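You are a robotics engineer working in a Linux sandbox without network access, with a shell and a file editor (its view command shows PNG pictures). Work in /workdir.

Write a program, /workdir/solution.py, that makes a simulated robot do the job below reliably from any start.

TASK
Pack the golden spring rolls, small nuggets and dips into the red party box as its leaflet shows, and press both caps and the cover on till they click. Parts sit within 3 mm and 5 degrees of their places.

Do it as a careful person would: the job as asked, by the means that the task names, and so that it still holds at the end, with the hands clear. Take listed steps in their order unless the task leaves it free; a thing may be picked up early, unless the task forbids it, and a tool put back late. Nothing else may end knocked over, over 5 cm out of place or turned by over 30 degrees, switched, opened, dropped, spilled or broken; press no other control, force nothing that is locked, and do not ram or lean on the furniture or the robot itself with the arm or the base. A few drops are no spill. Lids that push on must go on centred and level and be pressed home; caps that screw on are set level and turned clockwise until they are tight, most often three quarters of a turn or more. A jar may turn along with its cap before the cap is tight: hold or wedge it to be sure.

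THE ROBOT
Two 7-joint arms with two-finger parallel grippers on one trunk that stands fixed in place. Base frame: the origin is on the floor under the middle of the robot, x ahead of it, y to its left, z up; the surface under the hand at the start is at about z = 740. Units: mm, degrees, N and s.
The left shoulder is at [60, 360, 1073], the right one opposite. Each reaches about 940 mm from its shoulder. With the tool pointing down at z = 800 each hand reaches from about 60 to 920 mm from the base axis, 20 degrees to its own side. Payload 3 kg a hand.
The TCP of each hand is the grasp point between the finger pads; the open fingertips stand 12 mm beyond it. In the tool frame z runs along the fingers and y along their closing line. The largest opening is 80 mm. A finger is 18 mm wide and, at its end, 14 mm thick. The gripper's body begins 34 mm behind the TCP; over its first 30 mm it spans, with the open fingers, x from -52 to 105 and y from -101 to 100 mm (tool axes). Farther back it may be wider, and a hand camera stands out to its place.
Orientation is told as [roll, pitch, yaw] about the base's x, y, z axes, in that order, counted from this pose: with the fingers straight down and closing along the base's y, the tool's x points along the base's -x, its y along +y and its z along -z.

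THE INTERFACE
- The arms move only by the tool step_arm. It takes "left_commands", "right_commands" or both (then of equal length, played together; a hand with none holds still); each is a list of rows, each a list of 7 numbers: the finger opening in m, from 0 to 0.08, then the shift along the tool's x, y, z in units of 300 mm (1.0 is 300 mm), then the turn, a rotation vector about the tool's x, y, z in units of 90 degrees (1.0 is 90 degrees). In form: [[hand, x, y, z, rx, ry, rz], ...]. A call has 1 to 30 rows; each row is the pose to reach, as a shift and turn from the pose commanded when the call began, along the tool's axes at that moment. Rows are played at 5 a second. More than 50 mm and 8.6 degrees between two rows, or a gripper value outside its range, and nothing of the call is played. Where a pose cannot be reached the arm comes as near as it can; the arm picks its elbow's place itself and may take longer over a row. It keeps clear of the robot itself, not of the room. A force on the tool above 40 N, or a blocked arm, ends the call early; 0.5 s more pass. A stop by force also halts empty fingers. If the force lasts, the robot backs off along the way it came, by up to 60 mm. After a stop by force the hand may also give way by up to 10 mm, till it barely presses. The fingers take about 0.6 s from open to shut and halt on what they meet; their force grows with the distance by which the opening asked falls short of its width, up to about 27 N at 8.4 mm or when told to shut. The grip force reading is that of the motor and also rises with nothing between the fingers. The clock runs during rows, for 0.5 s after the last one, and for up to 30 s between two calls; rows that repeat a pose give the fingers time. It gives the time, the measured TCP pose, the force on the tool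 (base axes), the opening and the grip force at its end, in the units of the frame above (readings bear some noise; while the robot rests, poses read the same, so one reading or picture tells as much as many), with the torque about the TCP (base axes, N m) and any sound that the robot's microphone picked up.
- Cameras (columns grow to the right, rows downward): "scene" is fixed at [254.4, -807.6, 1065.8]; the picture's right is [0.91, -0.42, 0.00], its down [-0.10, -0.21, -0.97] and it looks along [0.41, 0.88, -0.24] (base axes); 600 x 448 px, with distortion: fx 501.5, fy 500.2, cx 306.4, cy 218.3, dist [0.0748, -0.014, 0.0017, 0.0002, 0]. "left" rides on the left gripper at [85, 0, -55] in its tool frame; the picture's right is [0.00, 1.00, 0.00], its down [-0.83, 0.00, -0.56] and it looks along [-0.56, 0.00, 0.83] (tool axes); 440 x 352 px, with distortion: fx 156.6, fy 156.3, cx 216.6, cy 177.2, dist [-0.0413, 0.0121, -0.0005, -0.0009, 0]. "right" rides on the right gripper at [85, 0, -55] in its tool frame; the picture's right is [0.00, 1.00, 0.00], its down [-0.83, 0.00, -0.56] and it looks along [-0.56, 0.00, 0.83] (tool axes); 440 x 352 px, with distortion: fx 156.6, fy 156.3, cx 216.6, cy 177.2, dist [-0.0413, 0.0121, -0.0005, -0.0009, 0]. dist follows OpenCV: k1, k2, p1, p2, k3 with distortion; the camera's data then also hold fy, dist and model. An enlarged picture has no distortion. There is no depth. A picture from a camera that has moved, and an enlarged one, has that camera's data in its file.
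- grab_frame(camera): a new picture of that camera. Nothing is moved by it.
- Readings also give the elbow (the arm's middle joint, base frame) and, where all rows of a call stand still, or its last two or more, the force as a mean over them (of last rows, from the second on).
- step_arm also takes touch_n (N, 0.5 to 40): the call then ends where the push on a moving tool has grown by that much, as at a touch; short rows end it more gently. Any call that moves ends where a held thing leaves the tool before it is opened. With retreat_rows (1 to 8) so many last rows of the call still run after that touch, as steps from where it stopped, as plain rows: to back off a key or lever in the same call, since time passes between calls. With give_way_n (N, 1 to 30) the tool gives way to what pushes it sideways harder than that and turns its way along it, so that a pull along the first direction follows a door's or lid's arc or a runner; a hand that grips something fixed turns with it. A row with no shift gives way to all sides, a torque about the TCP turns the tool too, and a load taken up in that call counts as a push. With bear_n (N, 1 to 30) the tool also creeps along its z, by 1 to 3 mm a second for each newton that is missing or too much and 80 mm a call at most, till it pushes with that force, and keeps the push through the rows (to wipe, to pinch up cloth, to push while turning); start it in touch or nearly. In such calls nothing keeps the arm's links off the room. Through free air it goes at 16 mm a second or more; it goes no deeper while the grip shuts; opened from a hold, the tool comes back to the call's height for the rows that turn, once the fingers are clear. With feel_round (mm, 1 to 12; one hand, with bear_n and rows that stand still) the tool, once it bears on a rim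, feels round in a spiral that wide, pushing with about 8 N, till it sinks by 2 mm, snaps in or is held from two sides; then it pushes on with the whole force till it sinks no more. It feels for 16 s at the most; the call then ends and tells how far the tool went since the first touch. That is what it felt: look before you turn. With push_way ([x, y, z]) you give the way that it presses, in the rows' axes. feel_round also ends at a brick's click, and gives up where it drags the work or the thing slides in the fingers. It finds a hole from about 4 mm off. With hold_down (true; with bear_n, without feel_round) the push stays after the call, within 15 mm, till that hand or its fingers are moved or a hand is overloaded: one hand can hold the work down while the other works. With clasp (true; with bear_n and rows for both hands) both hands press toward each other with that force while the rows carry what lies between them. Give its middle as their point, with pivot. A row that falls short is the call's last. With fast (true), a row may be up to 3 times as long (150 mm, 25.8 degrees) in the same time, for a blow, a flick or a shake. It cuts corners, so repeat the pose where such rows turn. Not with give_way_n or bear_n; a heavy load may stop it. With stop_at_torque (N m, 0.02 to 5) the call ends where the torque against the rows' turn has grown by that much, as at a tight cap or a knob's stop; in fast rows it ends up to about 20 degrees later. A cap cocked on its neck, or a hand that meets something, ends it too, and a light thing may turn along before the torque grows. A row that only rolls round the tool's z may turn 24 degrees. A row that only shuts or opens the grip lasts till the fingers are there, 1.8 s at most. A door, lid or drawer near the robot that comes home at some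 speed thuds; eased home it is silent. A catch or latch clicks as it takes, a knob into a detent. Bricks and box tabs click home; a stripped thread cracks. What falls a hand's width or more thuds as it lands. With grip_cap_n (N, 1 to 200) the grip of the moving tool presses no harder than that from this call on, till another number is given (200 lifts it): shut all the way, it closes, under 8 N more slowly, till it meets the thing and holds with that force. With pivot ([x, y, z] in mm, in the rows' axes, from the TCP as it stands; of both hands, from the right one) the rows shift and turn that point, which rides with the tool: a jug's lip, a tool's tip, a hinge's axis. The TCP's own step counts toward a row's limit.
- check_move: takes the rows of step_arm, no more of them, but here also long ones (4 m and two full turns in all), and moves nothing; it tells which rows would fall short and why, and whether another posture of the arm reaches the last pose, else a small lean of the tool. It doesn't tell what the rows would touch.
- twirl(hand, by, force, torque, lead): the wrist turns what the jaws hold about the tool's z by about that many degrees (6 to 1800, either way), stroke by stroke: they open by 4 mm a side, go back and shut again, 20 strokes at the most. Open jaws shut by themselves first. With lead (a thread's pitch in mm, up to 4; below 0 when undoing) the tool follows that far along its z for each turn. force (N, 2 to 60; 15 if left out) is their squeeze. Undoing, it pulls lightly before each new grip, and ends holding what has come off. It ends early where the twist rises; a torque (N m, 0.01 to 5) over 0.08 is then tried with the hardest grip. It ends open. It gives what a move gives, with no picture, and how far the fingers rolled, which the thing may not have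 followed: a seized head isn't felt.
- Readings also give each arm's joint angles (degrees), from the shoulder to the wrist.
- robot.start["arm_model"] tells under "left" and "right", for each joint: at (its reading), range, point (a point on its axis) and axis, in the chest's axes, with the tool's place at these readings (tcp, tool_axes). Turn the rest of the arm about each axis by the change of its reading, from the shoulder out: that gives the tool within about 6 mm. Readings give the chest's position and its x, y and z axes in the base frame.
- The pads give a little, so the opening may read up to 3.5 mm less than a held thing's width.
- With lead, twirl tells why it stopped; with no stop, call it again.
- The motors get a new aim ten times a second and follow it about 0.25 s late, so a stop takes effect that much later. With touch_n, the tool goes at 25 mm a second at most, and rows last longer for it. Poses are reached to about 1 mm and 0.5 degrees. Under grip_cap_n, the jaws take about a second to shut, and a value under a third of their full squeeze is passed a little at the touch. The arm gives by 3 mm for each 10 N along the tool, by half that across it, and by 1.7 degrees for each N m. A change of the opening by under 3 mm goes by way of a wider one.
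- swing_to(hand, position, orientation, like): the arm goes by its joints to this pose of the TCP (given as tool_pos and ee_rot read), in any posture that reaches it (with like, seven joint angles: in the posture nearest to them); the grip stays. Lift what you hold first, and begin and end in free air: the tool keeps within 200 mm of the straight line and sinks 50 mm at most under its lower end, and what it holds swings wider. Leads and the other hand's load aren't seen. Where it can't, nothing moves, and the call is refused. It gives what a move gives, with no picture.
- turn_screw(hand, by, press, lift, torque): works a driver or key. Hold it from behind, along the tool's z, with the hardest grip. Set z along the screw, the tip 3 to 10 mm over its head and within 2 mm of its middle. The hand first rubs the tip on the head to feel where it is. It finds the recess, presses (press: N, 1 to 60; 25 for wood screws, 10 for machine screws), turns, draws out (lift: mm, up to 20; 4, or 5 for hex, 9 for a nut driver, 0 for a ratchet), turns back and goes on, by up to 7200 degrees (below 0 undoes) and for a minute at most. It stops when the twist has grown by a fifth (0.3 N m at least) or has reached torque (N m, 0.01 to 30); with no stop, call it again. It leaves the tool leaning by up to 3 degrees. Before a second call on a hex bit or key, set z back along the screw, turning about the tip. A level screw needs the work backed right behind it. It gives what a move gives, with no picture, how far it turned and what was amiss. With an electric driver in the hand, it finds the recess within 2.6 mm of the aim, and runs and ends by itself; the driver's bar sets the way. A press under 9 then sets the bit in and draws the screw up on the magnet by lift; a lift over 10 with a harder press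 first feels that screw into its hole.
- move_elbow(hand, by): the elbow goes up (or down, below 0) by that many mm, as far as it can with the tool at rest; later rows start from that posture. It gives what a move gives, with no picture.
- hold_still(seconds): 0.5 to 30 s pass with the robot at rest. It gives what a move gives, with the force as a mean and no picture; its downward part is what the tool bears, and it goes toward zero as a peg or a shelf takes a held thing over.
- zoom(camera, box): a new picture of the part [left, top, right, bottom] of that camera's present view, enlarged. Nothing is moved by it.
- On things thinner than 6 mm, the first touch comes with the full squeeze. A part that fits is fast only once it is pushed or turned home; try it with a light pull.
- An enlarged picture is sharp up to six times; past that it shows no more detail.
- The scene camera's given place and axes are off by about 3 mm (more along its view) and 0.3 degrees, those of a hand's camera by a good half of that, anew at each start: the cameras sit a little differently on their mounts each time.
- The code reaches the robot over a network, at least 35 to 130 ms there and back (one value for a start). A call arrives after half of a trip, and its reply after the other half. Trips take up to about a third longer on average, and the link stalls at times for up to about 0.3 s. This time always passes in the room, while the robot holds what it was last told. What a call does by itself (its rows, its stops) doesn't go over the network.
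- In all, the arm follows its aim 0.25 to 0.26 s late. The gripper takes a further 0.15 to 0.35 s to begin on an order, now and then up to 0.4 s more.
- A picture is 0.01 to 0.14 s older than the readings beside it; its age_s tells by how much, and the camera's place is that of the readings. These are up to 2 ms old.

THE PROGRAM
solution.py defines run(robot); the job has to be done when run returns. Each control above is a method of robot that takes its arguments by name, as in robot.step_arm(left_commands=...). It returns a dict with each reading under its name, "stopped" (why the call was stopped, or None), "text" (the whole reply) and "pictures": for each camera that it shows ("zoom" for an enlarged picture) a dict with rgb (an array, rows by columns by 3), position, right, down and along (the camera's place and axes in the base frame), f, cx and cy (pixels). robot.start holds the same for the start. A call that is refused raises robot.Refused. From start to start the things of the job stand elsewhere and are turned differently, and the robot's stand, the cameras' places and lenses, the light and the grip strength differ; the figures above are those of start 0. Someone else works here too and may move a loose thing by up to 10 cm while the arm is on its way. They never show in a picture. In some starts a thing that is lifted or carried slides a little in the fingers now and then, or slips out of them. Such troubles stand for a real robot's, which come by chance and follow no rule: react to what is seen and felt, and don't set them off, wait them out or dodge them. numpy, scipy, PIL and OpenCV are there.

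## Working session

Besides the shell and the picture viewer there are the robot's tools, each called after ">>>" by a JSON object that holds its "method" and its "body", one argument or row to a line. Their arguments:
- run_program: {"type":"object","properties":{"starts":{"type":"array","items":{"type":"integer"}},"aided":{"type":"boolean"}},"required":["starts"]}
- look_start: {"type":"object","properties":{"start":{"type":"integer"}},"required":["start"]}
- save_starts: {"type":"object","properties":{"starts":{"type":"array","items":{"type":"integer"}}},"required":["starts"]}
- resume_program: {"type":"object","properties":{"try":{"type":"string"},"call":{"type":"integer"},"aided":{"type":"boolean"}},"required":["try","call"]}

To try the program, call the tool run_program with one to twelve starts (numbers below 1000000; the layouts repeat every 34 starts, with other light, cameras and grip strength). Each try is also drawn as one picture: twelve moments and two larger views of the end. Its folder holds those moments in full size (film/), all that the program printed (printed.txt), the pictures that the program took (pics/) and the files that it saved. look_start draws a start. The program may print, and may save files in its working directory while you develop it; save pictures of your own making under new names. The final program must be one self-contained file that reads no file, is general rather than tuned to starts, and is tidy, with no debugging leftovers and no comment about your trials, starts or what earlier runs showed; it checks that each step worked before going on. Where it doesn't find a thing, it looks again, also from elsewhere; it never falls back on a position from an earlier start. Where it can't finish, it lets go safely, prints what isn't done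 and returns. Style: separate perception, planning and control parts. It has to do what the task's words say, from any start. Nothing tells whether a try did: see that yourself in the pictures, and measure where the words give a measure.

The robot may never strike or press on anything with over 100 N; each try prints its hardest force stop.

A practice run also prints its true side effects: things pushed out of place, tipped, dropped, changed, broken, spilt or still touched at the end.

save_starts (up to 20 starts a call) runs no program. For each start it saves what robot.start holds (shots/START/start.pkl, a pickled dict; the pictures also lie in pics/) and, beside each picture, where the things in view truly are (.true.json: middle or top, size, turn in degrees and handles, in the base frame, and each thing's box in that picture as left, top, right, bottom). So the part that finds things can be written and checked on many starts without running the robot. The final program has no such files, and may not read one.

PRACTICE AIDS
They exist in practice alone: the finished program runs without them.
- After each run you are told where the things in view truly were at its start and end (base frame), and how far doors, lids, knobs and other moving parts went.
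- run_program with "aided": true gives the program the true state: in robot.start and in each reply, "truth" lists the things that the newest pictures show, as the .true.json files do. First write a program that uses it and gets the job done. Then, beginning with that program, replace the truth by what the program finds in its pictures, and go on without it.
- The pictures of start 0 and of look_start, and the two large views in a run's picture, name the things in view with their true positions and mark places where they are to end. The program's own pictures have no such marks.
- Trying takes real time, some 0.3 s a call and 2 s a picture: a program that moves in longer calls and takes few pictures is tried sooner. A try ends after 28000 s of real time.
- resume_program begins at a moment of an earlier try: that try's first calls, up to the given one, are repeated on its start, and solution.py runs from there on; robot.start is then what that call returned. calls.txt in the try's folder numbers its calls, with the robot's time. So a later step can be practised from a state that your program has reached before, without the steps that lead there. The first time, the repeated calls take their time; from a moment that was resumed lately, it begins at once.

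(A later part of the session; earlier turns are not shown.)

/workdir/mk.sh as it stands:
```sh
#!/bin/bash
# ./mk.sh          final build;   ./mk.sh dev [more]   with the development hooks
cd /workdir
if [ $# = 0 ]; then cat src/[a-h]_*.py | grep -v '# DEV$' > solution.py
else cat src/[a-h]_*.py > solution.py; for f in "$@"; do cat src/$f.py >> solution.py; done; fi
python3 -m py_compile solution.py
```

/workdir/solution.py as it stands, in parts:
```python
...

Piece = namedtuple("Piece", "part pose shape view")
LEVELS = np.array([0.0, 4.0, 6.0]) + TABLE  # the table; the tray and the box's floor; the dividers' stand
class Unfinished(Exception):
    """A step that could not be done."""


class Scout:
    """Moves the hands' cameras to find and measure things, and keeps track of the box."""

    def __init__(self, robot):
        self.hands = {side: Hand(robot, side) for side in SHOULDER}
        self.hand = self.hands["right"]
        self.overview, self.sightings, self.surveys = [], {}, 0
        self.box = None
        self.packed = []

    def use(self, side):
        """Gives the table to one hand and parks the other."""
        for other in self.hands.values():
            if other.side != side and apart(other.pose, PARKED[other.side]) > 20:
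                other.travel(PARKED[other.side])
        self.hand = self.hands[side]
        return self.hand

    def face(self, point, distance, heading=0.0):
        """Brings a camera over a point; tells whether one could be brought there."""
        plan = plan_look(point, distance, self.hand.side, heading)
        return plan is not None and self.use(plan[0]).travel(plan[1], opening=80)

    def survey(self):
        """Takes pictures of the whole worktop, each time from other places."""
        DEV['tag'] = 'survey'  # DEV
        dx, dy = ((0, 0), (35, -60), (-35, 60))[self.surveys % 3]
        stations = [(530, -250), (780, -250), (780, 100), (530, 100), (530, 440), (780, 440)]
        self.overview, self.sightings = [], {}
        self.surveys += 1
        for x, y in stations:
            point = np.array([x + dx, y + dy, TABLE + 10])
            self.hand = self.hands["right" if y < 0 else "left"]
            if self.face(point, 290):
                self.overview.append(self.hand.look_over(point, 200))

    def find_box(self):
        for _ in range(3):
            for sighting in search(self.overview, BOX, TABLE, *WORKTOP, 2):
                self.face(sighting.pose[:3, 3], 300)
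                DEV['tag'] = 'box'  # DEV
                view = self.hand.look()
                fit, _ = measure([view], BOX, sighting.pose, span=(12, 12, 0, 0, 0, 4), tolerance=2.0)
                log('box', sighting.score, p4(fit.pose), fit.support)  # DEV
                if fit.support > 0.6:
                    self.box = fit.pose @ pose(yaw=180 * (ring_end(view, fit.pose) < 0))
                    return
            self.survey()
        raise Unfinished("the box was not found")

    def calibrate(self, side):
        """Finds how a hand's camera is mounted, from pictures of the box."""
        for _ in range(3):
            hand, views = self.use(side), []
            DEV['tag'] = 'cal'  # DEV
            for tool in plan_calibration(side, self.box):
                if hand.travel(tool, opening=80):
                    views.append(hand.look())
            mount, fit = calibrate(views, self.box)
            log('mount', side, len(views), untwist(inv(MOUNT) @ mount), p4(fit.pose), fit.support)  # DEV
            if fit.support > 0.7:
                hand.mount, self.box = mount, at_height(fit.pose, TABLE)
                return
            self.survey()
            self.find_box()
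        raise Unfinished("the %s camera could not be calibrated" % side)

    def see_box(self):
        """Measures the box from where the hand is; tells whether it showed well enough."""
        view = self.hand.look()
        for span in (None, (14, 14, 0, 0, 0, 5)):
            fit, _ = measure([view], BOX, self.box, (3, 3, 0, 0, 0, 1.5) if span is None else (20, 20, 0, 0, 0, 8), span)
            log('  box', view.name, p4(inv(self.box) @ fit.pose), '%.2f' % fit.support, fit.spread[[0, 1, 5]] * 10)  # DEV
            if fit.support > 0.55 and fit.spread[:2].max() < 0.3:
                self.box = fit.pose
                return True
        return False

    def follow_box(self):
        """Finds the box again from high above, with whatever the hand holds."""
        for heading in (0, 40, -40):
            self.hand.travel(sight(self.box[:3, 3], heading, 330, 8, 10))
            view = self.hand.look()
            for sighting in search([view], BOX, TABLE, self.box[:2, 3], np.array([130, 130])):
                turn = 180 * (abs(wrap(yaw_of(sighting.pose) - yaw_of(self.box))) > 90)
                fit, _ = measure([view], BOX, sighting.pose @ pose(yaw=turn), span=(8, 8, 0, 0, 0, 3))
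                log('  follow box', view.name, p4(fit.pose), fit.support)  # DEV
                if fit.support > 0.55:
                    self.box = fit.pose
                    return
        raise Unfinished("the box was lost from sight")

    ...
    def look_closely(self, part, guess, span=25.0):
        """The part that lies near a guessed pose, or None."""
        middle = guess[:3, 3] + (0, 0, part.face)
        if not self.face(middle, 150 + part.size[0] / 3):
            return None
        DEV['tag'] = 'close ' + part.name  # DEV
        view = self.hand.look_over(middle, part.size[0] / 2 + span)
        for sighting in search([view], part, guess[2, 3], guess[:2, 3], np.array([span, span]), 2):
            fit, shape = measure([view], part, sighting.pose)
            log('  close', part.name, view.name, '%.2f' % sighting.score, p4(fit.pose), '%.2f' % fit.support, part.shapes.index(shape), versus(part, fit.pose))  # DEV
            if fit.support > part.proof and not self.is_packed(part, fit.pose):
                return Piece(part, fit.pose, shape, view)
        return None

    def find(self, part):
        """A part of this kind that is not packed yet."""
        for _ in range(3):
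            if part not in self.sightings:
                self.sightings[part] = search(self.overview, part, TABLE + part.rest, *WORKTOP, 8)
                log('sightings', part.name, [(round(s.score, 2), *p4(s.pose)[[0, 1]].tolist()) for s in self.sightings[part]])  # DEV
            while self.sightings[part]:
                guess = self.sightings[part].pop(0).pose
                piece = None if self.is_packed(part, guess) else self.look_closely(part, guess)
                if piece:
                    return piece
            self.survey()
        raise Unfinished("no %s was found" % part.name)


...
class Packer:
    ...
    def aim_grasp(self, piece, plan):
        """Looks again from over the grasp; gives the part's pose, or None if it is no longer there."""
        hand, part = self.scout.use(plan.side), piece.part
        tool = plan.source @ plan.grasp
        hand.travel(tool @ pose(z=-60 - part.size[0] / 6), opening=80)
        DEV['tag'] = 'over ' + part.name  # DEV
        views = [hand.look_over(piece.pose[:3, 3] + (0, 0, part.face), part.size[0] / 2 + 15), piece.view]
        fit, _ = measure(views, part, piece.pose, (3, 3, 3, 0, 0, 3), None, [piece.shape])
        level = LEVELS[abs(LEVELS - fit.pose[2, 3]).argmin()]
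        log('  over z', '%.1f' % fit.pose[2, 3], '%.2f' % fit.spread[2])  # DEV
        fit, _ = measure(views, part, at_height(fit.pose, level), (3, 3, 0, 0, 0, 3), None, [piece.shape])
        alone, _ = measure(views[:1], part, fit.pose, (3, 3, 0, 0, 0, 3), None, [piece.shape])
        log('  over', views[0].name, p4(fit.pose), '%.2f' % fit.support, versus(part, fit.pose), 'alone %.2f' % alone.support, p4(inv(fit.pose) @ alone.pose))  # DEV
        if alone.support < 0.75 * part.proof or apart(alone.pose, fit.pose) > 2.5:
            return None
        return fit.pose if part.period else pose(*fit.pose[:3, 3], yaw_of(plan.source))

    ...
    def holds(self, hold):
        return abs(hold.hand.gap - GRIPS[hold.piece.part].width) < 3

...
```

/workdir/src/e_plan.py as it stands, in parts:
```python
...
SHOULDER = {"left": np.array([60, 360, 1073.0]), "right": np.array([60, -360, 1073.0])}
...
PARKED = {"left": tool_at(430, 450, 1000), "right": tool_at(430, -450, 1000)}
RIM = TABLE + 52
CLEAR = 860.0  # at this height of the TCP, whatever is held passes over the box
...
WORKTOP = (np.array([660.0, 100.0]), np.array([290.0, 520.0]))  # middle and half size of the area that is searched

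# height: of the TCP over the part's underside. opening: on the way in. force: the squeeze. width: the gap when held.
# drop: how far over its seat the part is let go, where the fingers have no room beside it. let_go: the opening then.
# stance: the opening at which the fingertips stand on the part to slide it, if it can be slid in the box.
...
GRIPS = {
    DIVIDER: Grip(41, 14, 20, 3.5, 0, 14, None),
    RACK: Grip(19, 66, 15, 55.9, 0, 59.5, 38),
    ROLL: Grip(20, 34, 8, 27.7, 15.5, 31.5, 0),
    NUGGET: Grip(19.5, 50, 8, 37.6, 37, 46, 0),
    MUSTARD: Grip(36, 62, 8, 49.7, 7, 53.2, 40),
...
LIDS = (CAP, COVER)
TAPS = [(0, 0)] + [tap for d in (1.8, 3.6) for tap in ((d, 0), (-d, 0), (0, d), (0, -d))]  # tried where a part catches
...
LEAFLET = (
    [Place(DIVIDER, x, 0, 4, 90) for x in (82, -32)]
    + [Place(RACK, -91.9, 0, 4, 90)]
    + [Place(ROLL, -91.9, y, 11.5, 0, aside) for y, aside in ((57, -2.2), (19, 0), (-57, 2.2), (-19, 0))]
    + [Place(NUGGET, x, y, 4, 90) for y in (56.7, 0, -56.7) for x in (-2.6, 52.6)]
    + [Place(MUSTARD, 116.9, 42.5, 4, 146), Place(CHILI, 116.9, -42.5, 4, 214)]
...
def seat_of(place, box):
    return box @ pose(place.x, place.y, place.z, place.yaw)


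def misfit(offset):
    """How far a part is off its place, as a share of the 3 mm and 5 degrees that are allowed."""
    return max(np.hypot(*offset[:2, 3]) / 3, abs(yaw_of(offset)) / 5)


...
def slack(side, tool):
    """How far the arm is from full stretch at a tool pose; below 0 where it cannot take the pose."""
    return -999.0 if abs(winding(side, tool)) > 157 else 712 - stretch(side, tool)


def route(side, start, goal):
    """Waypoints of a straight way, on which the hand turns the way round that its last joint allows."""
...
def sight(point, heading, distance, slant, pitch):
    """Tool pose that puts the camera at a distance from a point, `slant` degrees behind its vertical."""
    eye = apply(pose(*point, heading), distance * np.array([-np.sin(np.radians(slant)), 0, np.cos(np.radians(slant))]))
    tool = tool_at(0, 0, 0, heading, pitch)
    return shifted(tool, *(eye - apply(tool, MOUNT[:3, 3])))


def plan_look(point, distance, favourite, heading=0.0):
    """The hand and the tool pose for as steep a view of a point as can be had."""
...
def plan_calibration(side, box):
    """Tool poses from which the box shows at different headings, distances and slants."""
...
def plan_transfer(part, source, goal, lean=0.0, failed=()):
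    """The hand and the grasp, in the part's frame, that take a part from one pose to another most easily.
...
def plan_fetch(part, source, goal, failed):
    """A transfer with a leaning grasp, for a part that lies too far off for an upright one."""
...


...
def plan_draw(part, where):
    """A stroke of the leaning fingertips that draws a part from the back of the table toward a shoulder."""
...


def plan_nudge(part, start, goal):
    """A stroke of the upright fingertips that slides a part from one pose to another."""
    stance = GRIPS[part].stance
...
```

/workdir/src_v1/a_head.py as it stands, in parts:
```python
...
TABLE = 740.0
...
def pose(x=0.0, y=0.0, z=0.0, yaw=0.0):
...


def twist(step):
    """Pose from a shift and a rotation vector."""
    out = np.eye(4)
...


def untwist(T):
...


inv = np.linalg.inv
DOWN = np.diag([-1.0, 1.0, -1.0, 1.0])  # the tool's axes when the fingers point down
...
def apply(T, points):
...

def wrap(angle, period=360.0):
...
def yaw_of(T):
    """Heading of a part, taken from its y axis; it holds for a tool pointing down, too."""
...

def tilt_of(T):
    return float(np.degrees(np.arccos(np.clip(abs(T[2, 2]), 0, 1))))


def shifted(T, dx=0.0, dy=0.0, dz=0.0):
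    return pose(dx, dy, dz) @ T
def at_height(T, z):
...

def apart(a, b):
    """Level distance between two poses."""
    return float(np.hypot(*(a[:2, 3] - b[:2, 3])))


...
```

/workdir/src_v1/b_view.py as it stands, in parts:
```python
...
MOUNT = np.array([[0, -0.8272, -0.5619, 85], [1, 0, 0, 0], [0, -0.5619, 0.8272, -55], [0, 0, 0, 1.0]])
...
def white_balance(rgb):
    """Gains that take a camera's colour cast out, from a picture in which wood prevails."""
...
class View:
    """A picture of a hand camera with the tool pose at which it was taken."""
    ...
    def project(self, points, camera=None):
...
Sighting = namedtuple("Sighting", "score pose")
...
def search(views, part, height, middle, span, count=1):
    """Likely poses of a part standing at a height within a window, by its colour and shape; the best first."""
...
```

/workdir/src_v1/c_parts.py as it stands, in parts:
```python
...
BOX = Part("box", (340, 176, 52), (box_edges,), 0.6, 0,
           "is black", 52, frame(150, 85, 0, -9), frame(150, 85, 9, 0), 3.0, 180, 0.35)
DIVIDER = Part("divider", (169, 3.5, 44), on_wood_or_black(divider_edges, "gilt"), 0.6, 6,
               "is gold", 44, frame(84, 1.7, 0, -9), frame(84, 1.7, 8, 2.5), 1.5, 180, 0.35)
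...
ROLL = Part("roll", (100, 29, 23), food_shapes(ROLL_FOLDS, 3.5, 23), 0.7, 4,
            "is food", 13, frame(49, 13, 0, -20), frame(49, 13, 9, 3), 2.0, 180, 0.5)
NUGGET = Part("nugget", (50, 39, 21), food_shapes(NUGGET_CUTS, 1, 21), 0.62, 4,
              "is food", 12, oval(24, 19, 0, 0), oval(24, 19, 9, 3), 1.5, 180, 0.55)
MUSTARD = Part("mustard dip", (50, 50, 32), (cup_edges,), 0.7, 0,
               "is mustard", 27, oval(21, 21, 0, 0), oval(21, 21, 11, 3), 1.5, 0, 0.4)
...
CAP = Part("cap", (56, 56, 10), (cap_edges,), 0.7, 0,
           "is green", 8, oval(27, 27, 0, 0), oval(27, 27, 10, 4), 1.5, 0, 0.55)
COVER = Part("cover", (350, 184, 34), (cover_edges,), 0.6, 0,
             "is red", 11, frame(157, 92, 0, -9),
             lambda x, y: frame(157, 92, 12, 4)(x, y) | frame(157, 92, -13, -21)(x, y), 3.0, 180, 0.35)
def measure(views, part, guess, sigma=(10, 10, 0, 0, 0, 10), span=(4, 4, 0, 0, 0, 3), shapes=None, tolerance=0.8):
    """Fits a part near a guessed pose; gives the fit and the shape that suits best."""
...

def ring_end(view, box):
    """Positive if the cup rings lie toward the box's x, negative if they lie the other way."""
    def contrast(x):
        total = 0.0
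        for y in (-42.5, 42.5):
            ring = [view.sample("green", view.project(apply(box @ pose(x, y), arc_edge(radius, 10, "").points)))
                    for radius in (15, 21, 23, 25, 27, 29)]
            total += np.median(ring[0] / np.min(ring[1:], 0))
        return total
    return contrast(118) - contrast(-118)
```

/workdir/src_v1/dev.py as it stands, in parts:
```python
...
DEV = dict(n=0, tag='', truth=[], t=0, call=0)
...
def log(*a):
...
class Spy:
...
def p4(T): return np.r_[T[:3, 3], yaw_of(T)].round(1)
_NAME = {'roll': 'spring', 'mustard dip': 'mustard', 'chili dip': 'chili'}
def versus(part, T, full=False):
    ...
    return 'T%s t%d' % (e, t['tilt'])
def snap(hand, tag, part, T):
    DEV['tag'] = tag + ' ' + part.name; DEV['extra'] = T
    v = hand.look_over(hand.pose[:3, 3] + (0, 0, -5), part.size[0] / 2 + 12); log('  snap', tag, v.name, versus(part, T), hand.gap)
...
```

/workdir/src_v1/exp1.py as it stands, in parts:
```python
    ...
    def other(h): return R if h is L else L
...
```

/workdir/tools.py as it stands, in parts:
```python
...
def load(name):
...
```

```bash
cd /workdir && cat > src/f_hand.py <<'EOF'


# =====================================================================================
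# Control: one arm
# =====================================================================================


class Hand:
    """One arm with its gripper and camera."""

    def __init__(self, robot, side):
        self.robot, self.side = robot, side
        self.read(robot.start)
        self.aim = self.pose  # the commanded pose, from which a call's rows count
        self.opening = min(self.gap, 80.0)
        self.clicks = 0
        self.mount = MOUNT
        self.lens = robot.grab_frame(camera=side)["pictures"][side]
        self.balance = white_balance(self.lens["rgb"])

    def read(self, reply):
        self.pose = np.eye(4)
        self.pose[:3, :3] = Rotation.from_euler("xyz", reply[self.side + "_ee_rot"], degrees=True).as_matrix()
        self.pose = shifted(self.pose @ DOWN, *reply[self.side + "_tool_pos"])
        self.gap = reply[self.side + "_finger_gap"]
        self.force = np.array(reply[self.side + "_force"])

    def row(self, goal):
        step = untwist(inv(self.aim) @ goal)
        return [self.opening / 1000, *(step[:3] / 300).tolist(), *(step[3:] / 90).tolist()]

    def play(self, path, **options):
        """Plays up to 30 poses; tells whether the arm went through to the last one."""
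        reply = self.robot.step_arm(**{self.side + "_commands": [self.row(p) for p in path]}, **options)
        self.read(reply)
        self.clicks += any(line.startswith("heard") and "snap" in line for line in reply["text"].splitlines())
        short = "out of reach" in reply["text"] and abs(untwist(inv(self.pose) @ path[-1])).max() > 2
        through = not reply["stopped"] and not short
        self.aim = path[-1] if through and "bear_n" not in options else self.pose
        return through

    def move(self, *goals, step=40.0, opening=None, rest=1, **options):
        """Goes through the goals in straight lines, at most `step` mm a row; tells whether it got there."""
        if opening is not None:
            self.opening = float(np.clip(opening, 0, 80))
        path, here = [], self.aim
        for goal in goals:
            change = untwist(inv(here) @ goal)
            count = int(max(np.linalg.norm(change[:3]) / step, np.linalg.norm(change[3:]) / 8.0)) + 1
            path += [here @ twist(change * k / count) for k in range(1, count + 1)]
            here = goal
        path += [here] * rest
        while path:
            turns = [np.linalg.norm(untwist(inv(self.aim) @ p)[3:]) for p in path[:30]]
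            size = next((k for k, turn in enumerate(turns) if turn > 165), len(turns))
            if not self.play(path[:size], **options):
                return False
            path = path[size:]
        return True

    def travel(self, goal, **options):
        """Goes to a pose by way of a height at which nothing stands."""
        start, end = raised(self.aim, CLEAR), raised(goal, CLEAR)
        return self.move(start, *route(self.side, start, end), goal, rest=2, **options)

    def rise(self):
        """Goes straight up, gently at first."""
        return self.move(shifted(self.aim, dz=24), step=8, rest=0) and self.move(raised(self.aim, CLEAR), rest=0)

    def settle(self, goal, within=0.45):
        """Takes out what is left of the arm's error at a goal in free air."""
        for _ in range(4):
            error = untwist(inv(self.pose) @ goal)
            if np.linalg.norm(error[:2]) < within and abs(error[2]) < 2 * within and np.linalg.norm(error[3:]) < 0.4:
                break
            self.aim = goal @ twist(-0.8 * error)
            self.move(goal)

    def descend(self, goal, height, beyond=0.0, touch=3.0, **options):
        """Comes straight down on a goal from a height over it, till it touches; gives how far short it ended."""
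        above = shifted(goal, dz=height)
        if not self.move(raised(self.aim, above[2, 3]), above, rest=2, **options):
            return np.inf
        self.settle(above)
        if self.move(shifted(goal, dz=-beyond), step=3, touch_n=touch) and not beyond:
            self.settle(goal)
        log('  descend', untwist(inv(goal) @ self.pose), self.force)  # DEV
        return self.pose[2, 3] - goal[2, 3]

    def press(self, clicks, limit):
        """Presses down, a little harder each time, till a further click is heard; tells whether one was."""
        for _ in range(20):
            if self.clicks > clicks or abs(self.force[2]) > limit:
                break
            self.move(shifted(self.aim, dz=-1.0), rest=2)
            log('    press', self.pose[:3, 3], self.force)  # DEV
        return self.clicks > clicks

    def fingers(self, opening, **options):
        if not self.move(opening=opening, rest=4, **options):
            self.move(rest=4)

    def look(self, at=None, zoom=1.0):
        """A picture, enlarged about a point if one is given."""
        if at is None:
            picture = self.robot.grab_frame(camera=self.side)["pictures"][self.side]
        else:
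            whole = View(self.lens, self.pose, self.mount, self.gap, self.balance)
            size = np.array(whole.rgb.shape[1::-1])
            middle = np.clip(whole.project(at), size / zoom / 2, size - size / zoom / 2)
            box = np.round(np.r_[middle - size / zoom / 2, middle + size / zoom / 2]).astype(int).tolist()
            picture = self.robot.zoom(camera=self.side, box=box)["pictures"]["zoom"]
        return View(picture, self.pose, self.mount, self.gap, self.balance)

    def look_over(self, point, radius):
        """A picture that takes in a circle about a point."""
        zoom = np.linalg.norm(apply(self.pose, self.mount[:3, 3]) - point) / radius * 1.12
        return self.look(point, min(zoom, 5.0)) if zoom > 1.15 else self.look()
EOF
python3 - <<'EOF'
p='/workdir/src/a_head.py'; s=open(p).read()
s=s.replace('''def apart(a, b):''','''def raised(T, z):
    return at_height(T, max(T[2, 3], z))


def apart(a, b):''')
s=s.replace('''def tilt_of(T):
    return float(np.degrees(np.arccos(np.clip(abs(T[2, 2]), 0, 1))))


''','')
s=s.rstrip('\n')+'\n'
open(p,'w').write(s)
EOF
cat > src/g_scout.py <<'EOF'


# =====================================================================================
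# Control: looking for things
# =====================================================================================

Piece = namedtuple("Piece", "part pose shape view")


class Unfinished(Exception):
    """A step that could not be done."""


class Scout:
    """Moves the hands' cameras to find and measure things, and keeps track of the box."""

    def __init__(self, robot):
        self.hands = {side: Hand(robot, side) for side in SHOULDER}
        self.hand = self.hands["right"]
        self.overview, self.surveys = [], 0
        self.leads = {}  # for each kind of part, the poses at which one may lie
        self.box = None
        self.packed = []

    def park(self, hand):
        for _ in range(2):
            if apart(hand.pose, PARKED[hand.side]) < 20 or hand.travel(PARKED[hand.side]):
                return
        raise Unfinished("the %s hand could not be drawn back" % hand.side)

    def use(self, side):
        """Gives the table to one hand and parks the other."""
        self.park(self.hands["left" if side == "right" else "right"])
        self.hand = self.hands[side]
        return self.hand

    def face(self, point, distance, heading=0.0):
        """Brings a camera over a point; tells whether one could be brought there."""
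        plan = plan_look(point, distance, self.hand.side, heading)
        return plan is not None and self.use(plan[0]).travel(plan[1], opening=80)

    def survey(self):
        """Takes pictures of the whole worktop, each time from other places."""
        DEV['tag'] = 'survey'; log('SURVEY')  # DEV
        dx, dy = ((0, 0), (35, -60), (-35, 60))[self.surveys % 3]
        self.overview, self.leads = [], {}
        self.surveys += 1
        for x, y in STATIONS:
            point = np.array([x + dx, y + dy, TABLE + 10])
            self.hand = self.hands["right" if y < 0 else "left"]
            if self.face(point, 290):
                self.overview.append(self.hand.look_over(point, 200))

    def find_box(self):
        for _ in range(3):
            self.survey()
            for sighting in search(self.overview, BOX, TABLE, *WORKTOP, 2):
                self.face(sighting.pose[:3, 3], 300)
                DEV['tag'] = 'box'  # DEV
                view = self.hand.look()
                fit, _ = measure([view], BOX, sighting.pose, span=(12, 12, 0, 0, 0, 4), tolerance=2.0)
                log('box', sighting.score, p4(fit.pose), fit.support, ring_end(view, fit.pose))  # DEV
                if fit.support > BOX.proof:
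                    self.box = fit.pose @ pose(yaw=180 * (ring_end(view, fit.pose) < 0))
                    return
        raise Unfinished("the box was not found")

    def calibrate(self, side):
        """Finds how a hand's camera is mounted, from pictures of the box."""
        for _ in range(3):
            hand, views = self.use(side), []
            DEV['tag'] = 'cal'  # DEV
            for tool in plan_calibration(side, self.box):
                if hand.travel(tool, opening=80):
                    views.append(hand.look())
            if len(views) > 2:
                mount, fit = calibrate(views, self.box)
                log('mount', side, len(views), untwist(inv(MOUNT) @ mount), p4(fit.pose), fit.support)  # DEV
                if fit.support > 0.7:
                    hand.mount, self.box = mount, at_height(fit.pose, TABLE)
                    return
            self.find_box()
        raise Unfinished("the %s camera could not be calibrated" % side)

    def see_box(self):
        """Measures the box from where the hand is; tells whether it showed well enough."""
        view = self.hand.look()
        near, _ = measure([view], BOX, self.box, (3, 3, 0, 0, 0, 1.5), None)
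        wide, _ = measure([view], BOX, self.box, (20, 20, 0, 0, 0, 8), (14, 14, 0, 0, 0, 5))
        fit = wide if wide.support > near.support + 0.05 else near
        log('  box', view.name, p4(inv(self.box) @ fit.pose), '%.2f %.2f' % (near.support, wide.support), fit.spread[[0, 1, 5]] * 10, versus(BOX, fit.pose))  # DEV
        if fit.support > 0.5 and fit.spread[:2].max() < 0.35:
            self.box = fit.pose
            return True
        return False

    def follow_box(self):
        """Finds the box again from high above, with whatever the hand holds."""
        for heading in (0, 40, -40):
            self.hand.travel(sight(self.box[:3, 3], heading, 330, 8, 10))
            view = self.hand.look()
            for sighting in search([view], BOX, TABLE, self.box[:2, 3], np.array([130, 130])) + [Sighting(0, self.box)]:
                turn = 180 * (abs(wrap(yaw_of(sighting.pose) - yaw_of(self.box))) > 90)
                fit, _ = measure([view], BOX, sighting.pose @ pose(yaw=turn), span=(8, 8, 0, 0, 0, 3))
                log('  follow box', view.name, p4(inv(self.box) @ fit.pose), '%.2f' % fit.support, fit.spread[[0, 1, 5]] * 10, versus(BOX, fit.pose))  # DEV
                if fit.support > BOX.proof and fit.spread[:2].max() < 0.35:
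                    self.box = fit.pose
                    return
        raise Unfinished("the box was lost from sight")

    def in_box(self, where):
        return (abs(apply(inv(self.box), where[:3, 3])[:2]) < (150, 85)).all()

    def is_packed(self, where):
        return any(apart(seat_of(place, self.box), where) < 12 for place in self.packed)

    def look_closely(self, part, guess, span=25.0):
        """The part that lies near a guessed pose, or None."""
        middle = guess[:3, 3] + (0, 0, part.face)
        if not self.face(middle, 150 + part.size[0] / 3):
            return None
        DEV['tag'] = 'close ' + part.name  # DEV
        view = self.hand.look_over(middle, part.size[0] / 2 + span)
        for sighting in search([view], part, guess[2, 3], guess[:2, 3], np.array([span, span]), 2):
            fit, shape = measure([view], part, sighting.pose, (10, 10, 3, 0, 0, 10))
            log('  close', part.name, view.name, '%.2f' % sighting.score, p4(fit.pose), '%.2f' % fit.support, part.shapes.index(shape), versus(part, fit.pose))  # DEV
            if fit.support > part.proof and not self.is_packed(fit.pose):
                return Piece(part, fit.pose, shape, view)
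        return None

    def look_around(self, part, where):
        """Looks for a part that is missing near a pose, and puts what may be it first among the leads."""
        if self.face(np.r_[where[:2, 3], TABLE], 260):
            DEV['tag'] = 'around ' + part.name  # DEV
            found = search([self.hand.look()], part, TABLE + part.rest, where[:2, 3], np.array([130, 130]), 6)
            found = sorted((sighting.pose for sighting in found), key=partial(apart, where))
            log('  around', part.name, [p4(f)[:2].tolist() for f in found])  # DEV
            self.leads[part] = found + self.leads.get(part, [])

    def find(self, part):
        """A part of this kind that is not packed yet."""
        for attempt in range(4):
            if attempt:
                self.survey()
                self.follow_box()
            if part not in self.leads:
                found = search(self.overview, part, TABLE + part.rest, *WORKTOP, 8)
                self.leads[part] = sorted((sighting.pose for sighting in found), key=self.in_box)
                log('sightings', part.name, [(round(float(s.score), 2), *p4(s.pose)[[0, 1]].tolist()) for s in found])  # DEV
            while self.leads[part]:
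                guess = self.leads[part].pop(0)
                piece = None if self.is_packed(guess) else self.look_closely(part, guess)
                if piece:
                    return piece
        raise Unfinished("no %s was found" % part.name)

    def confirm(self, piece):
        """Measures a part once more from where the hand is; gives its pose, or None if it is no longer there."""
        part, shapes, level = piece.part, [piece.shape], (3, 3, 0, 0, 0, 3)
        DEV['tag'] = 'over ' + part.name  # DEV
        views = [self.hand.look_over(piece.pose[:3, 3] + (0, 0, part.face), part.size[0] / 2 + 15), piece.view]
        fit, _ = measure(views, part, piece.pose, (3, 3, 3, 0, 0, 3), None, shapes)
        height = min(TABLE + np.array([part.rest, 0, 4]), key=lambda z: abs(z - fit.pose[2, 3]))
        if fit.pose[2, 3] > height + 5:
            height = fit.pose[2, 3]
        log('  over z', '%.1f' % fit.pose[2, 3], '%.2f' % fit.spread[2])  # DEV
        fit, _ = measure(views, part, at_height(fit.pose, height), level, None, shapes)
        alone, _ = measure(views[:1], part, fit.pose, level, None, shapes)
        log('  over', views[0].name, p4(fit.pose), '%.2f' % fit.support, versus(part, fit.pose), 'alone %.2f' % alone.support, p4(inv(fit.pose) @ alone.pose))  # DEV
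        return fit.pose if alone.support > 0.75 * part.proof and apart(alone.pose, fit.pose) < 2.5 else None

    def over_cup(self, seat):
        """A cap's seat, moved to where the cup under it is seen to stand."""
        view = self.hand.look_over(seat[:3, 3], 45)
        fit, _ = measure([view], MUSTARD, at_height(seat, TABLE + 4))
        log('  cup', view.name, p4(inv(seat) @ fit.pose), '%.2f' % fit.support)  # DEV
        return at_height(fit.pose, seat[2, 3]) if fit.support > 0.5 else seat

    def inspect(self, place):
        """How the part at a place is set off from it, or None if none is seen there."""
        part = place.part
        DEV['tag'] = 'check ' + part.name  # DEV
        for heading in (0, 45, -45):
            if not self.face(apply(seat_of(place, self.box), (0, 0, part.face)), 200, heading):
                continue
            if not self.see_box():
                self.follow_box()
                continue
            seat = seat_of(place, self.box)
            view = self.hand.look_over(apply(seat, (0, 0, part.face)), part.size[0] / 2 + 20)
            sightings = search([view], part, seat[2, 3], seat[:2, 3], np.array([16, 16]))
            guesses = [seat] + [sighting.pose for sighting in sightings]
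            fit = max((measure([view], part, guess, span=(6, 6, 0, 0, 0, 4))[0] for guess in guesses),
                      key=lambda fit: fit.support)
            offset = inv(seat) @ fit.pose
            log('  CHECK', view.name, p4(offset), '%.2f' % fit.support, len(sightings), versus(part, seat, True))  # DEV
            if fit.support > 0.75 * part.proof:
                return pose(*offset[:2, 3], 0, wrap(yaw_of(offset), part.period) if part.period else 0)
        return None
EOF
cat > src/h_pack.py <<'EOF'


# =====================================================================================
# Control: packing
# =====================================================================================

Hold = namedtuple("Hold", "hand part source offset")  # offset: the part's pose in the tool's frame


class Packer:
    """Takes the parts to their places, one by one, and checks each of them there."""

    def __init__(self, robot):
        self.scout = Scout(robot)
        self.hold = None
        self.vacant = []  # where parts have been taken from
        self.failed = []  # tool poses of grasps that took nothing
        self.flaws = {}  # for a packed place, what is still amiss there

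    def holding(self):
        return self.hold is not None and self.hold.hand.gap > 0.6 * GRIPS[self.hold.part].width

    def pick(self, piece, plan):
        """Takes a part up; tells whether it is in the hand."""
        part, grip = piece.part, GRIPS[piece.part]
        hand = self.scout.use(plan.side)
        over = plan.source @ plan.grasp @ pose(z=-60 - part.size[0] / 6)
        source = self.scout.confirm(piece) if hand.travel(over, opening=80) else None
        if source is None:
            return False
        if not part.period:
            source = pose(*source[:3, 3], yaw_of(plan.source))
        tool = source @ plan.grasp
        short = hand.descend(tool, 22, opening=grip.opening)
        if short < 3:
            hand.fingers(0, grip_cap_n=grip.force)
            log('  gap', hand.gap, hand.force)  # DEV
            if abs(hand.gap - grip.width) < 3.5:
                self.hold = Hold(hand, part, source, inv(shifted(tool, dz=short)) @ source)
                hand.rise()
                return self.holding() or self.let_go()
            hand.fingers(grip.opening)
        log('  PICK FAILED', untwist(inv(tool) @ hand.pose), hand.force)  # DEV
        self.failed.append(tool)
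        hand.rise()
        return False

    def lower(self, seat, entry, drop=0.0):
        """Brings the held part down on a seat, or to `drop` over it; gives how far short it ended."""
        tool = shifted(seat, dz=drop) @ inv(self.hold.offset)
        return self.hold.hand.descend(tool, entry - drop - seat[2, 3], 0 if drop else 4)

    def let_go(self):
        hand, part, self.hold = self.hold.hand, self.hold.part, None
        hand.fingers(GRIPS[part].let_go)
        log('  let go', hand.gap, hand.force)  # DEV
        hand.rise()

    def set_down(self, where):
        """Stands the held part down outside the box."""
        if self.hold.hand.travel(at_height(where @ inv(self.hold.offset), CLEAR)):
            self.lower(where, where[2, 3] + 25)
        self.let_go()

    def drag(self, stroke):
        """Sets the fingertips on a part and slides it along under them."""
        hand = self.scout.use(stroke.side)
        if hand.travel(shifted(stroke.start, dz=15), opening=stroke.opening):
            if -4 < hand.descend(stroke.start, 15, 6, touch=2) < 8:
                bear = dict(bear_n=4, push_way=(-hand.aim[2, :3]).tolist())
                hand.move(rest=5, **bear)
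                step = max(apart(stroke.start, stroke.goal) / 20, 1)
                hand.move(at_height(stroke.goal, hand.aim[2, 3]), step=step, rest=3, **bear)
                log('  drag end', untwist(inv(stroke.goal) @ hand.pose), hand.force)  # DEV
        hand.rise()

    def bring_near(self, piece):
        """Moves a part that lies too far off for an upright grasp nearer; gives it as it lies then, or None."""
        part = piece.part
        if self.vacant and part.size[0] < 120:
            spot = min(self.vacant, key=partial(apart, np.mean(self.vacant, 0)))
            plan = plan_fetch(part, piece.pose, spot, self.failed)
            if plan:
                log('  fetch', plan.side, p4(plan.source), p4(plan.goal), untwist(plan.grasp @ DOWN))  # DEV
                if not self.pick(piece, plan):
                    return None
                self.set_down(plan.goal)
                return self.scout.look_closely(part, plan.goal)
        stroke = plan_draw(part, piece.pose)
        log('  draw', stroke.side, p4(stroke.start), p4(stroke.goal), slack(stroke.side, stroke.start))  # DEV
        self.drag(stroke)
        return self.scout.look_closely(part, shifted(piece.pose, *(stroke.goal - stroke.start)[:2, 3] / 2), 45)

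    def take(self, place):
        """Finds a part for a place and takes it up; tells whether it is in the hand."""
        piece = self.scout.find(place.part)
        for _ in range(5):
            where = piece.pose
            plan = plan_transfer(place.part, where, seat_of(place, self.scout.box), failed=self.failed)
            log('plan', plan and (plan.side, p4(plan.source @ plan.grasp), p4(plan.goal @ plan.grasp)))  # DEV
            if plan and self.pick(piece, plan):
                return True
            piece = None if plan else self.bring_near(piece)
            if piece is None:
                break
        self.scout.look_around(place.part, where)
        return False

    def approach(self, place):
        """Brings the held part over its place and measures the box anew; tells whether the part got there."""
        def hover():
            tool = at_height(seat_of(place, self.scout.box) @ inv(self.hold.offset), CLEAR)
            return self.hold.hand.travel(tool) and self.holding()

        DEV['tag'] = 'hover ' + place.part.name  # DEV
        if place.part is not COVER and hover() and self.scout.see_box():  # the cover hides the box from close by
            log('  held', versus(place.part, self.hold.hand.pose @ self.hold.offset))  # DEV
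            return True
        if self.holding():
            self.scout.follow_box()
        return self.holding() and hover()

    def insert(self, place):
        """Lowers the held part into its place, feeling about where it catches; tells whether it got home."""
        hand, part = self.hold.hand, place.part
        seat = seat_of(place._replace(y=place.y + place.aside), self.scout.box)
        if part is CAP:
            seat = self.scout.over_cup(seat)
        for tap in TAPS:
            clicks = hand.clicks
            short = self.lower(seat @ pose(*tap), RIM + 9, GRIPS[part].drop)
            if not self.holding():
                return False
            if part not in LIDS:
                if short < 7:
                    return True
            elif hand.press(clicks, 15):
                return True
            log('  CAUGHT', tap, short)  # DEV
        return False

    def put(self, place):
        """Sets the held part in its place, or else back where it was; tells whether it is in its place."""
        hand, source = self.hold.hand, self.hold.source
        if self.approach(place) and self.insert(place):
            self.let_go()
            if place.part.size[0] < 160 and not self.scout.in_box(source):
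                self.vacant.append(source)
            return True
        where = source if self.holding() else hand.pose
        log('  PUT FAILED', self.holding(), p4(hand.pose))  # DEV
        if self.holding():
            self.set_down(source)
        else:
            self.let_go()
        self.scout.look_around(place.part, where)
        return False

    def align(self, place):
        """Checks the part at a place and slides it true; tells whether it is there."""
        offset = self.scout.inspect(place)
        for _ in range(3 if GRIPS[place.part].stance is not None else 0):
            if offset is None or misfit(offset) < 0.6:
                break
            seat = seat_of(place, self.scout.box)
            log('  NUDGE', p4(offset))  # DEV
            self.drag(plan_nudge(place.part, seat @ offset, seat))
            offset = self.scout.inspect(place)
        if offset is None or (place.part is DIVIDER and misfit(offset) > 1):
            self.scout.look_around(place.part, seat_of(place, self.scout.box))
            return False
        self.flaws.pop(place, None)
        if misfit(offset) > 0.9:
            self.flaws[place] = "lies %.1f mm and %.0f degrees off" % (np.hypot(*offset[:2, 3]), abs(yaw_of(offset)))
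        return True

    def pack(self, place):
        log('==', place.part.name, place[1:])  # DEV
        for _ in range(6):
            if self.take(place) and self.put(place) and self.align(place):
                self.scout.packed.append(place)
                return
        raise Unfinished("a %s could not be set in its place" % place.part.name)

    def review(self):
        """Checks once more what later parts may have pushed aside."""
        log('== review')  # DEV
        for place in [place for place in self.scout.packed if place.part in (ROLL, NUGGET, CAP)]:
            if not self.align(place):
                self.scout.packed.remove(place)
                self.pack(place)

    def work(self):
        self.scout.find_box()
        for side in ("right", "left"):
            self.scout.calibrate(side)
        for place in LEAFLET:
            if dev_skip(place): continue  # DEV
            if place.part is COVER:
                self.review()
            self.pack(place)

    def stand_back(self):
        """Sets down what is still held and takes both hands away."""
        if self.holding():
            self.set_down(self.hold.source)
        for hand in self.scout.hands.values():
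            self.scout.park(hand)

    def report(self):
        for place in LEAFLET:
            flaw = self.flaws.get(place) if place in self.scout.packed else "is not packed"
            if flaw:
                print("Not done: the %s at (%.0f, %.0f) in the box %s." % (place.part.name, place.x, place.y, flaw))


def run(robot):
    robot = Spy(robot)  # DEV
    packer = Packer(robot)
    for stage in (packer.work, packer.stand_back):
        try:
            stage()
        except (Unfinished, robot.Refused) as trouble:
            print("Stopped:", trouble)
    packer.report()
EOF
python3 - <<'EOF'
p='/workdir/src/e_plan.py'; s=open(p).read()
s=s.replace('''
# height: of the TCP''','''STATIONS = ((530, -250), (780, -250), (780, 100), (530, 100), (530, 440), (780, 440))  # from where it is surveyed

# height: of the TCP''',1)
open(p,'w').write(s)
p='/workdir/src/dev.py'; s=open(p).read()
s=s[:s.index('def snap(')]
s=s.replace("'chili dip': 'chili'}","'chili dip': 'chili', 'box': 'party box'}")
s+='''def dev_skip(place): return False
'''
open(p,'w').write(s)
EOF
./mk.sh dev; python3 - <<'EOF'
import json,glob
names={}
for f in glob.glob('/workdir/shots/*/pics/*.true.json'):
    d=json.load(open(f)); d=d if isinstance(d,list) else d.get('things',d)
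    for t in d: names[t['name']]=names.get(t['name'],0)+1
print(names)
EOF
```

```text
{'party box': 60, 'gold divider': 120, 'roll rack': 60, 'golden spring roll': 240, 'small nugget': 360, 'chili dip cup': 60, 'mustard dip cup': 60}
```

```bash
cd /workdir && for r in runs/01[12]_*; do echo $r; grep -h -E "==|over z" $r/log.txt | awk '/==/{n=$4} /over z/{printf "%s:%s ", substr(n,1,3), $5}'; echo; done
```

```text
runs/011_start35
div:745.6 div:745.6 rac:738.2 rol:744.3 rol:744.0 rol:744.5 rol:744.1 nug:743.3 nug:743.0 nug:742.7 nug:743.6 nug:743.8 nug:743.4 mus:740.3 chi:740.1 cap:739.5 
runs/011_start36
div:745.5 div:745.6 rac:737.8 rol:744.4 rol:745.0 rol:744.2 rol:744.6 nug:743.2 nug:742.8 nug:743.4 nug:743.1 nug:743.4 nug:744.1 mus:740.1 mus:744.8 
runs/011_start41
div:745.8 div:745.7 rac:737.2 rol:744.1 rol:744.5 rol:743.6 rol:743.7 nug:742.1 nug:741.8 nug:743.3 nug:743.3 nug:742.8 nug:743.6 mus:739.9 chi:740.5 
runs/011_start48
div:745.4 div:745.2 rac:737.6 rol:744.2 rol:744.2 rol:744.4 rol:743.6 nug:742.8 nug:742.7 nug:742.9 nug:742.5 nug:742.6 nug:742.8 mus:739.8 chi:739.6 chi:739.8 chi:739.7 chi:739.8 
runs/012_start35
div:745.5 mus:740.2 chi:739.6 cap:739.6 cap:738.9 cap:739.5 cap:739.2 cap:739.1 cap:739.4 cap:739.3 cov:738.6 
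runs/012_start48
div:746.0 mus:739.8 chi:740.3 chi:739.4 cap:738.7 cap:738.6 cap:738.9 cap:738.6 cov:738.9 
```

```bash
cd /workdir && python3 - <<'EOF'
p='src/c_parts.py'; s=open(p).read()
s=s.replace('''def ring_end(view, box):''','''def footing(part, height):
    """The level at which a part stands, from its measured height: as laid out, on the table, or on the tray."""
    level = TABLE + min((part.rest, 0, 4), key=lambda level: abs(height - TABLE - level) - (level == part.rest))
    return level if height < level + 5 else height


def ring_end(view, box):''')
open(p,'w').write(s)

p='src/g_scout.py'; s=open(p).read()
s=s.replace('''        height = min(TABLE + np.array([part.rest, 0, 4]), key=lambda z: abs(z - fit.pose[2, 3]))
        if fit.pose[2, 3] > height + 5:
            height = fit.pose[2, 3]
''','')
s=s.replace("at_height(fit.pose, height), level, None, shapes)","at_height(fit.pose, footing(part, fit.pose[2, 3])), level, None, shapes)")
s=s.replace("            if not self.see_box():\n                self.follow_box()\n                continue","            if not self.see_box() and part is not COVER:\n                self.follow_box()\n                continue")
open(p,'w').write(s)

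p='src/f_hand.py'; s=open(p).read()
s=s.replace('''        return self.move(shifted(self.aim, dz=24), step=8, rest=0) and self.move(raised(self.aim, CLEAR), rest=0)
''','''        self.move(shifted(self.aim, dz=24), step=8, rest=0)
        self.move(raised(self.aim, CLEAR), rest=0)
''')
open(p,'w').write(s)

p='src/h_pack.py'; s=open(p).read()
s=s.replace('''                hand.rise()
                return self.holding() or self.let_go()
''','''                hand.rise()
                return self.holding()
''')
s=s.replace('''    def holding(self):
        return self.hold is not None and self.hold.hand.gap > 0.6 * GRIPS[self.hold.part].width
''','''    def holding(self):
        """Whether a part is still between the fingers; one that has slipped out is given up."""
        if self.hold is not None and self.hold.hand.gap < 0.6 * GRIPS[self.hold.part].width:
            log('  LOST', self.hold.hand.gap, p4(self.hold.hand.pose))  # DEV
            self.hold = None
        return self.hold is not None

    def clicks(self):
        return sum(hand.clicks for hand in self.scout.hands.values())
''')
a=s.index('        for tap in TAPS:'); b=s.index('    def review(self):')
s=s[:a]+'''        for tap in TAPS:
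            clicks = hand.clicks
            short = self.lower(seat @ pose(*tap), RIM + 9, GRIPS[part].drop)
            if not self.holding():
                return False
            if part in LIDS and short < 12:
                hand.press(clicks, 15)
                short = (hand.pose @ self.hold.offset)[2, 3] - seat[2, 3]
            if hand.clicks > clicks or short < (2 if part in LIDS else 7):
                return True
            log('  CAUGHT', tap, short)  # DEV
        return False

    def put(self, place):
        """Sets the held part in its place, or else back where it was; tells whether it came down at its place."""
        hand, source = self.hold.hand, self.hold.source
        if self.approach(place) and self.insert(place):
            self.let_go()
            if place.part is not DIVIDER and not self.scout.in_box(source):
                self.vacant.append(source)
            return True
        log('  PUT FAILED', self.holding(), p4(hand.pose))  # DEV
        if self.holding():
            self.set_down(source)
        elif apart(hand.pose, seat_of(place, self.scout.box)) < 20:
            return True
        self.scout.look_around(place.part, hand.pose)
        return False

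    def align(self, place):
        """Checks the part at a place and slides it true; tells whether it is there."""
        offset = self.scout.inspect(place)
        for _ in range(3 if GRIPS[place.part].stance is not None else 0):
            if offset is None or misfit(offset) < 0.6:
                break
            seat = seat_of(place, self.scout.box)
            log('  NUDGE', p4(offset))  # DEV
            self.drag(plan_nudge(place.part, seat @ offset, seat))
            offset = self.scout.inspect(place)
        if offset is None or (place.part is DIVIDER and misfit(offset) > 1):
            self.scout.look_around(place.part, seat_of(place, self.scout.box))
            return False
        self.flaws.pop(place, None)
        if misfit(offset) > 0.9:
            self.flaws[place] = "lies %.1f mm and %.0f degrees off" % (np.hypot(*offset[:2, 3]), abs(yaw_of(offset)))
        return True

    def press_home(self, place):
        """Presses with the fingertips on a lid that lies in its place but has not clicked."""
        seat = seat_of(place, self.scout.box)
        stroke = plan_nudge(place.part, seat, seat)
        hand, clicks = self.scout.use(stroke.side), self.clicks()
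        log('  PRESS HOME')  # DEV
        if hand.travel(shifted(stroke.start, dz=20), opening=0):
            own = hand.clicks
            if hand.descend(stroke.start, 20, 4) < 12:
                hand.press(own, 30)
        hand.rise()
        if self.clicks() == clicks:
            raise Unfinished("the %s did not click" % place.part.name)

    def pack(self, place):
        log('==', place.part.name, place[1:])  # DEV
        for _ in range(6):
            clicks = self.clicks()
            if not (self.take(place) and self.put(place)):
                continue
            if self.align(place) or (place.part in LIDS and self.clicks() > clicks):
                if place.part in LIDS and self.clicks() == clicks:
                    self.press_home(place)
                self.scout.packed.append(place)
                return
        raise Unfinished("a %s could not be set in its place" % place.part.name)

'''+s[b:]
s=s.replace('''        for place in [place for place in self.scout.packed if place.part in (ROLL, NUGGET, CAP)]:
            if not self.align(place):
''','''        for place in [place for place in self.scout.packed if place.part in (ROLL, NUGGET, CAP)]:
            if not self.align(place) and place.part is not CAP:
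''')
s=s.replace('''        if self.hold.hand.travel(at_height(where @ inv(self.hold.offset), CLEAR)):
            self.lower(where, where[2, 3] + 25)
        self.let_go()
''','''        self.hold.hand.travel(at_height(where @ inv(self.hold.offset), CLEAR))
        if self.holding():
            self.lower(where, where[2, 3] + 25)
            self.let_go()
''')
open(p,'w').write(s)
EOF
./mk.sh dev; sed -n '/^def plan_nudge/,$p' src/e_plan.py
```

```text
def plan_nudge(part, start, goal):
    """A stroke of the upright fingertips that slides a part from one pose to another."""
    stance = GRIPS[part].stance
    touches = [tool_at(0, 0, part.size[2] + TIP, flip + (0 if stance else 90)) for flip in (0, 180)]
    strokes = [Stroke(side, start @ touch, goal @ touch, stance) for side in SHOULDER for touch in touches]
    return max(strokes, key=lambda s: min(slack(s.side, s.start), 40) - 0.05 * abs(winding(s.side, s.start)))
```

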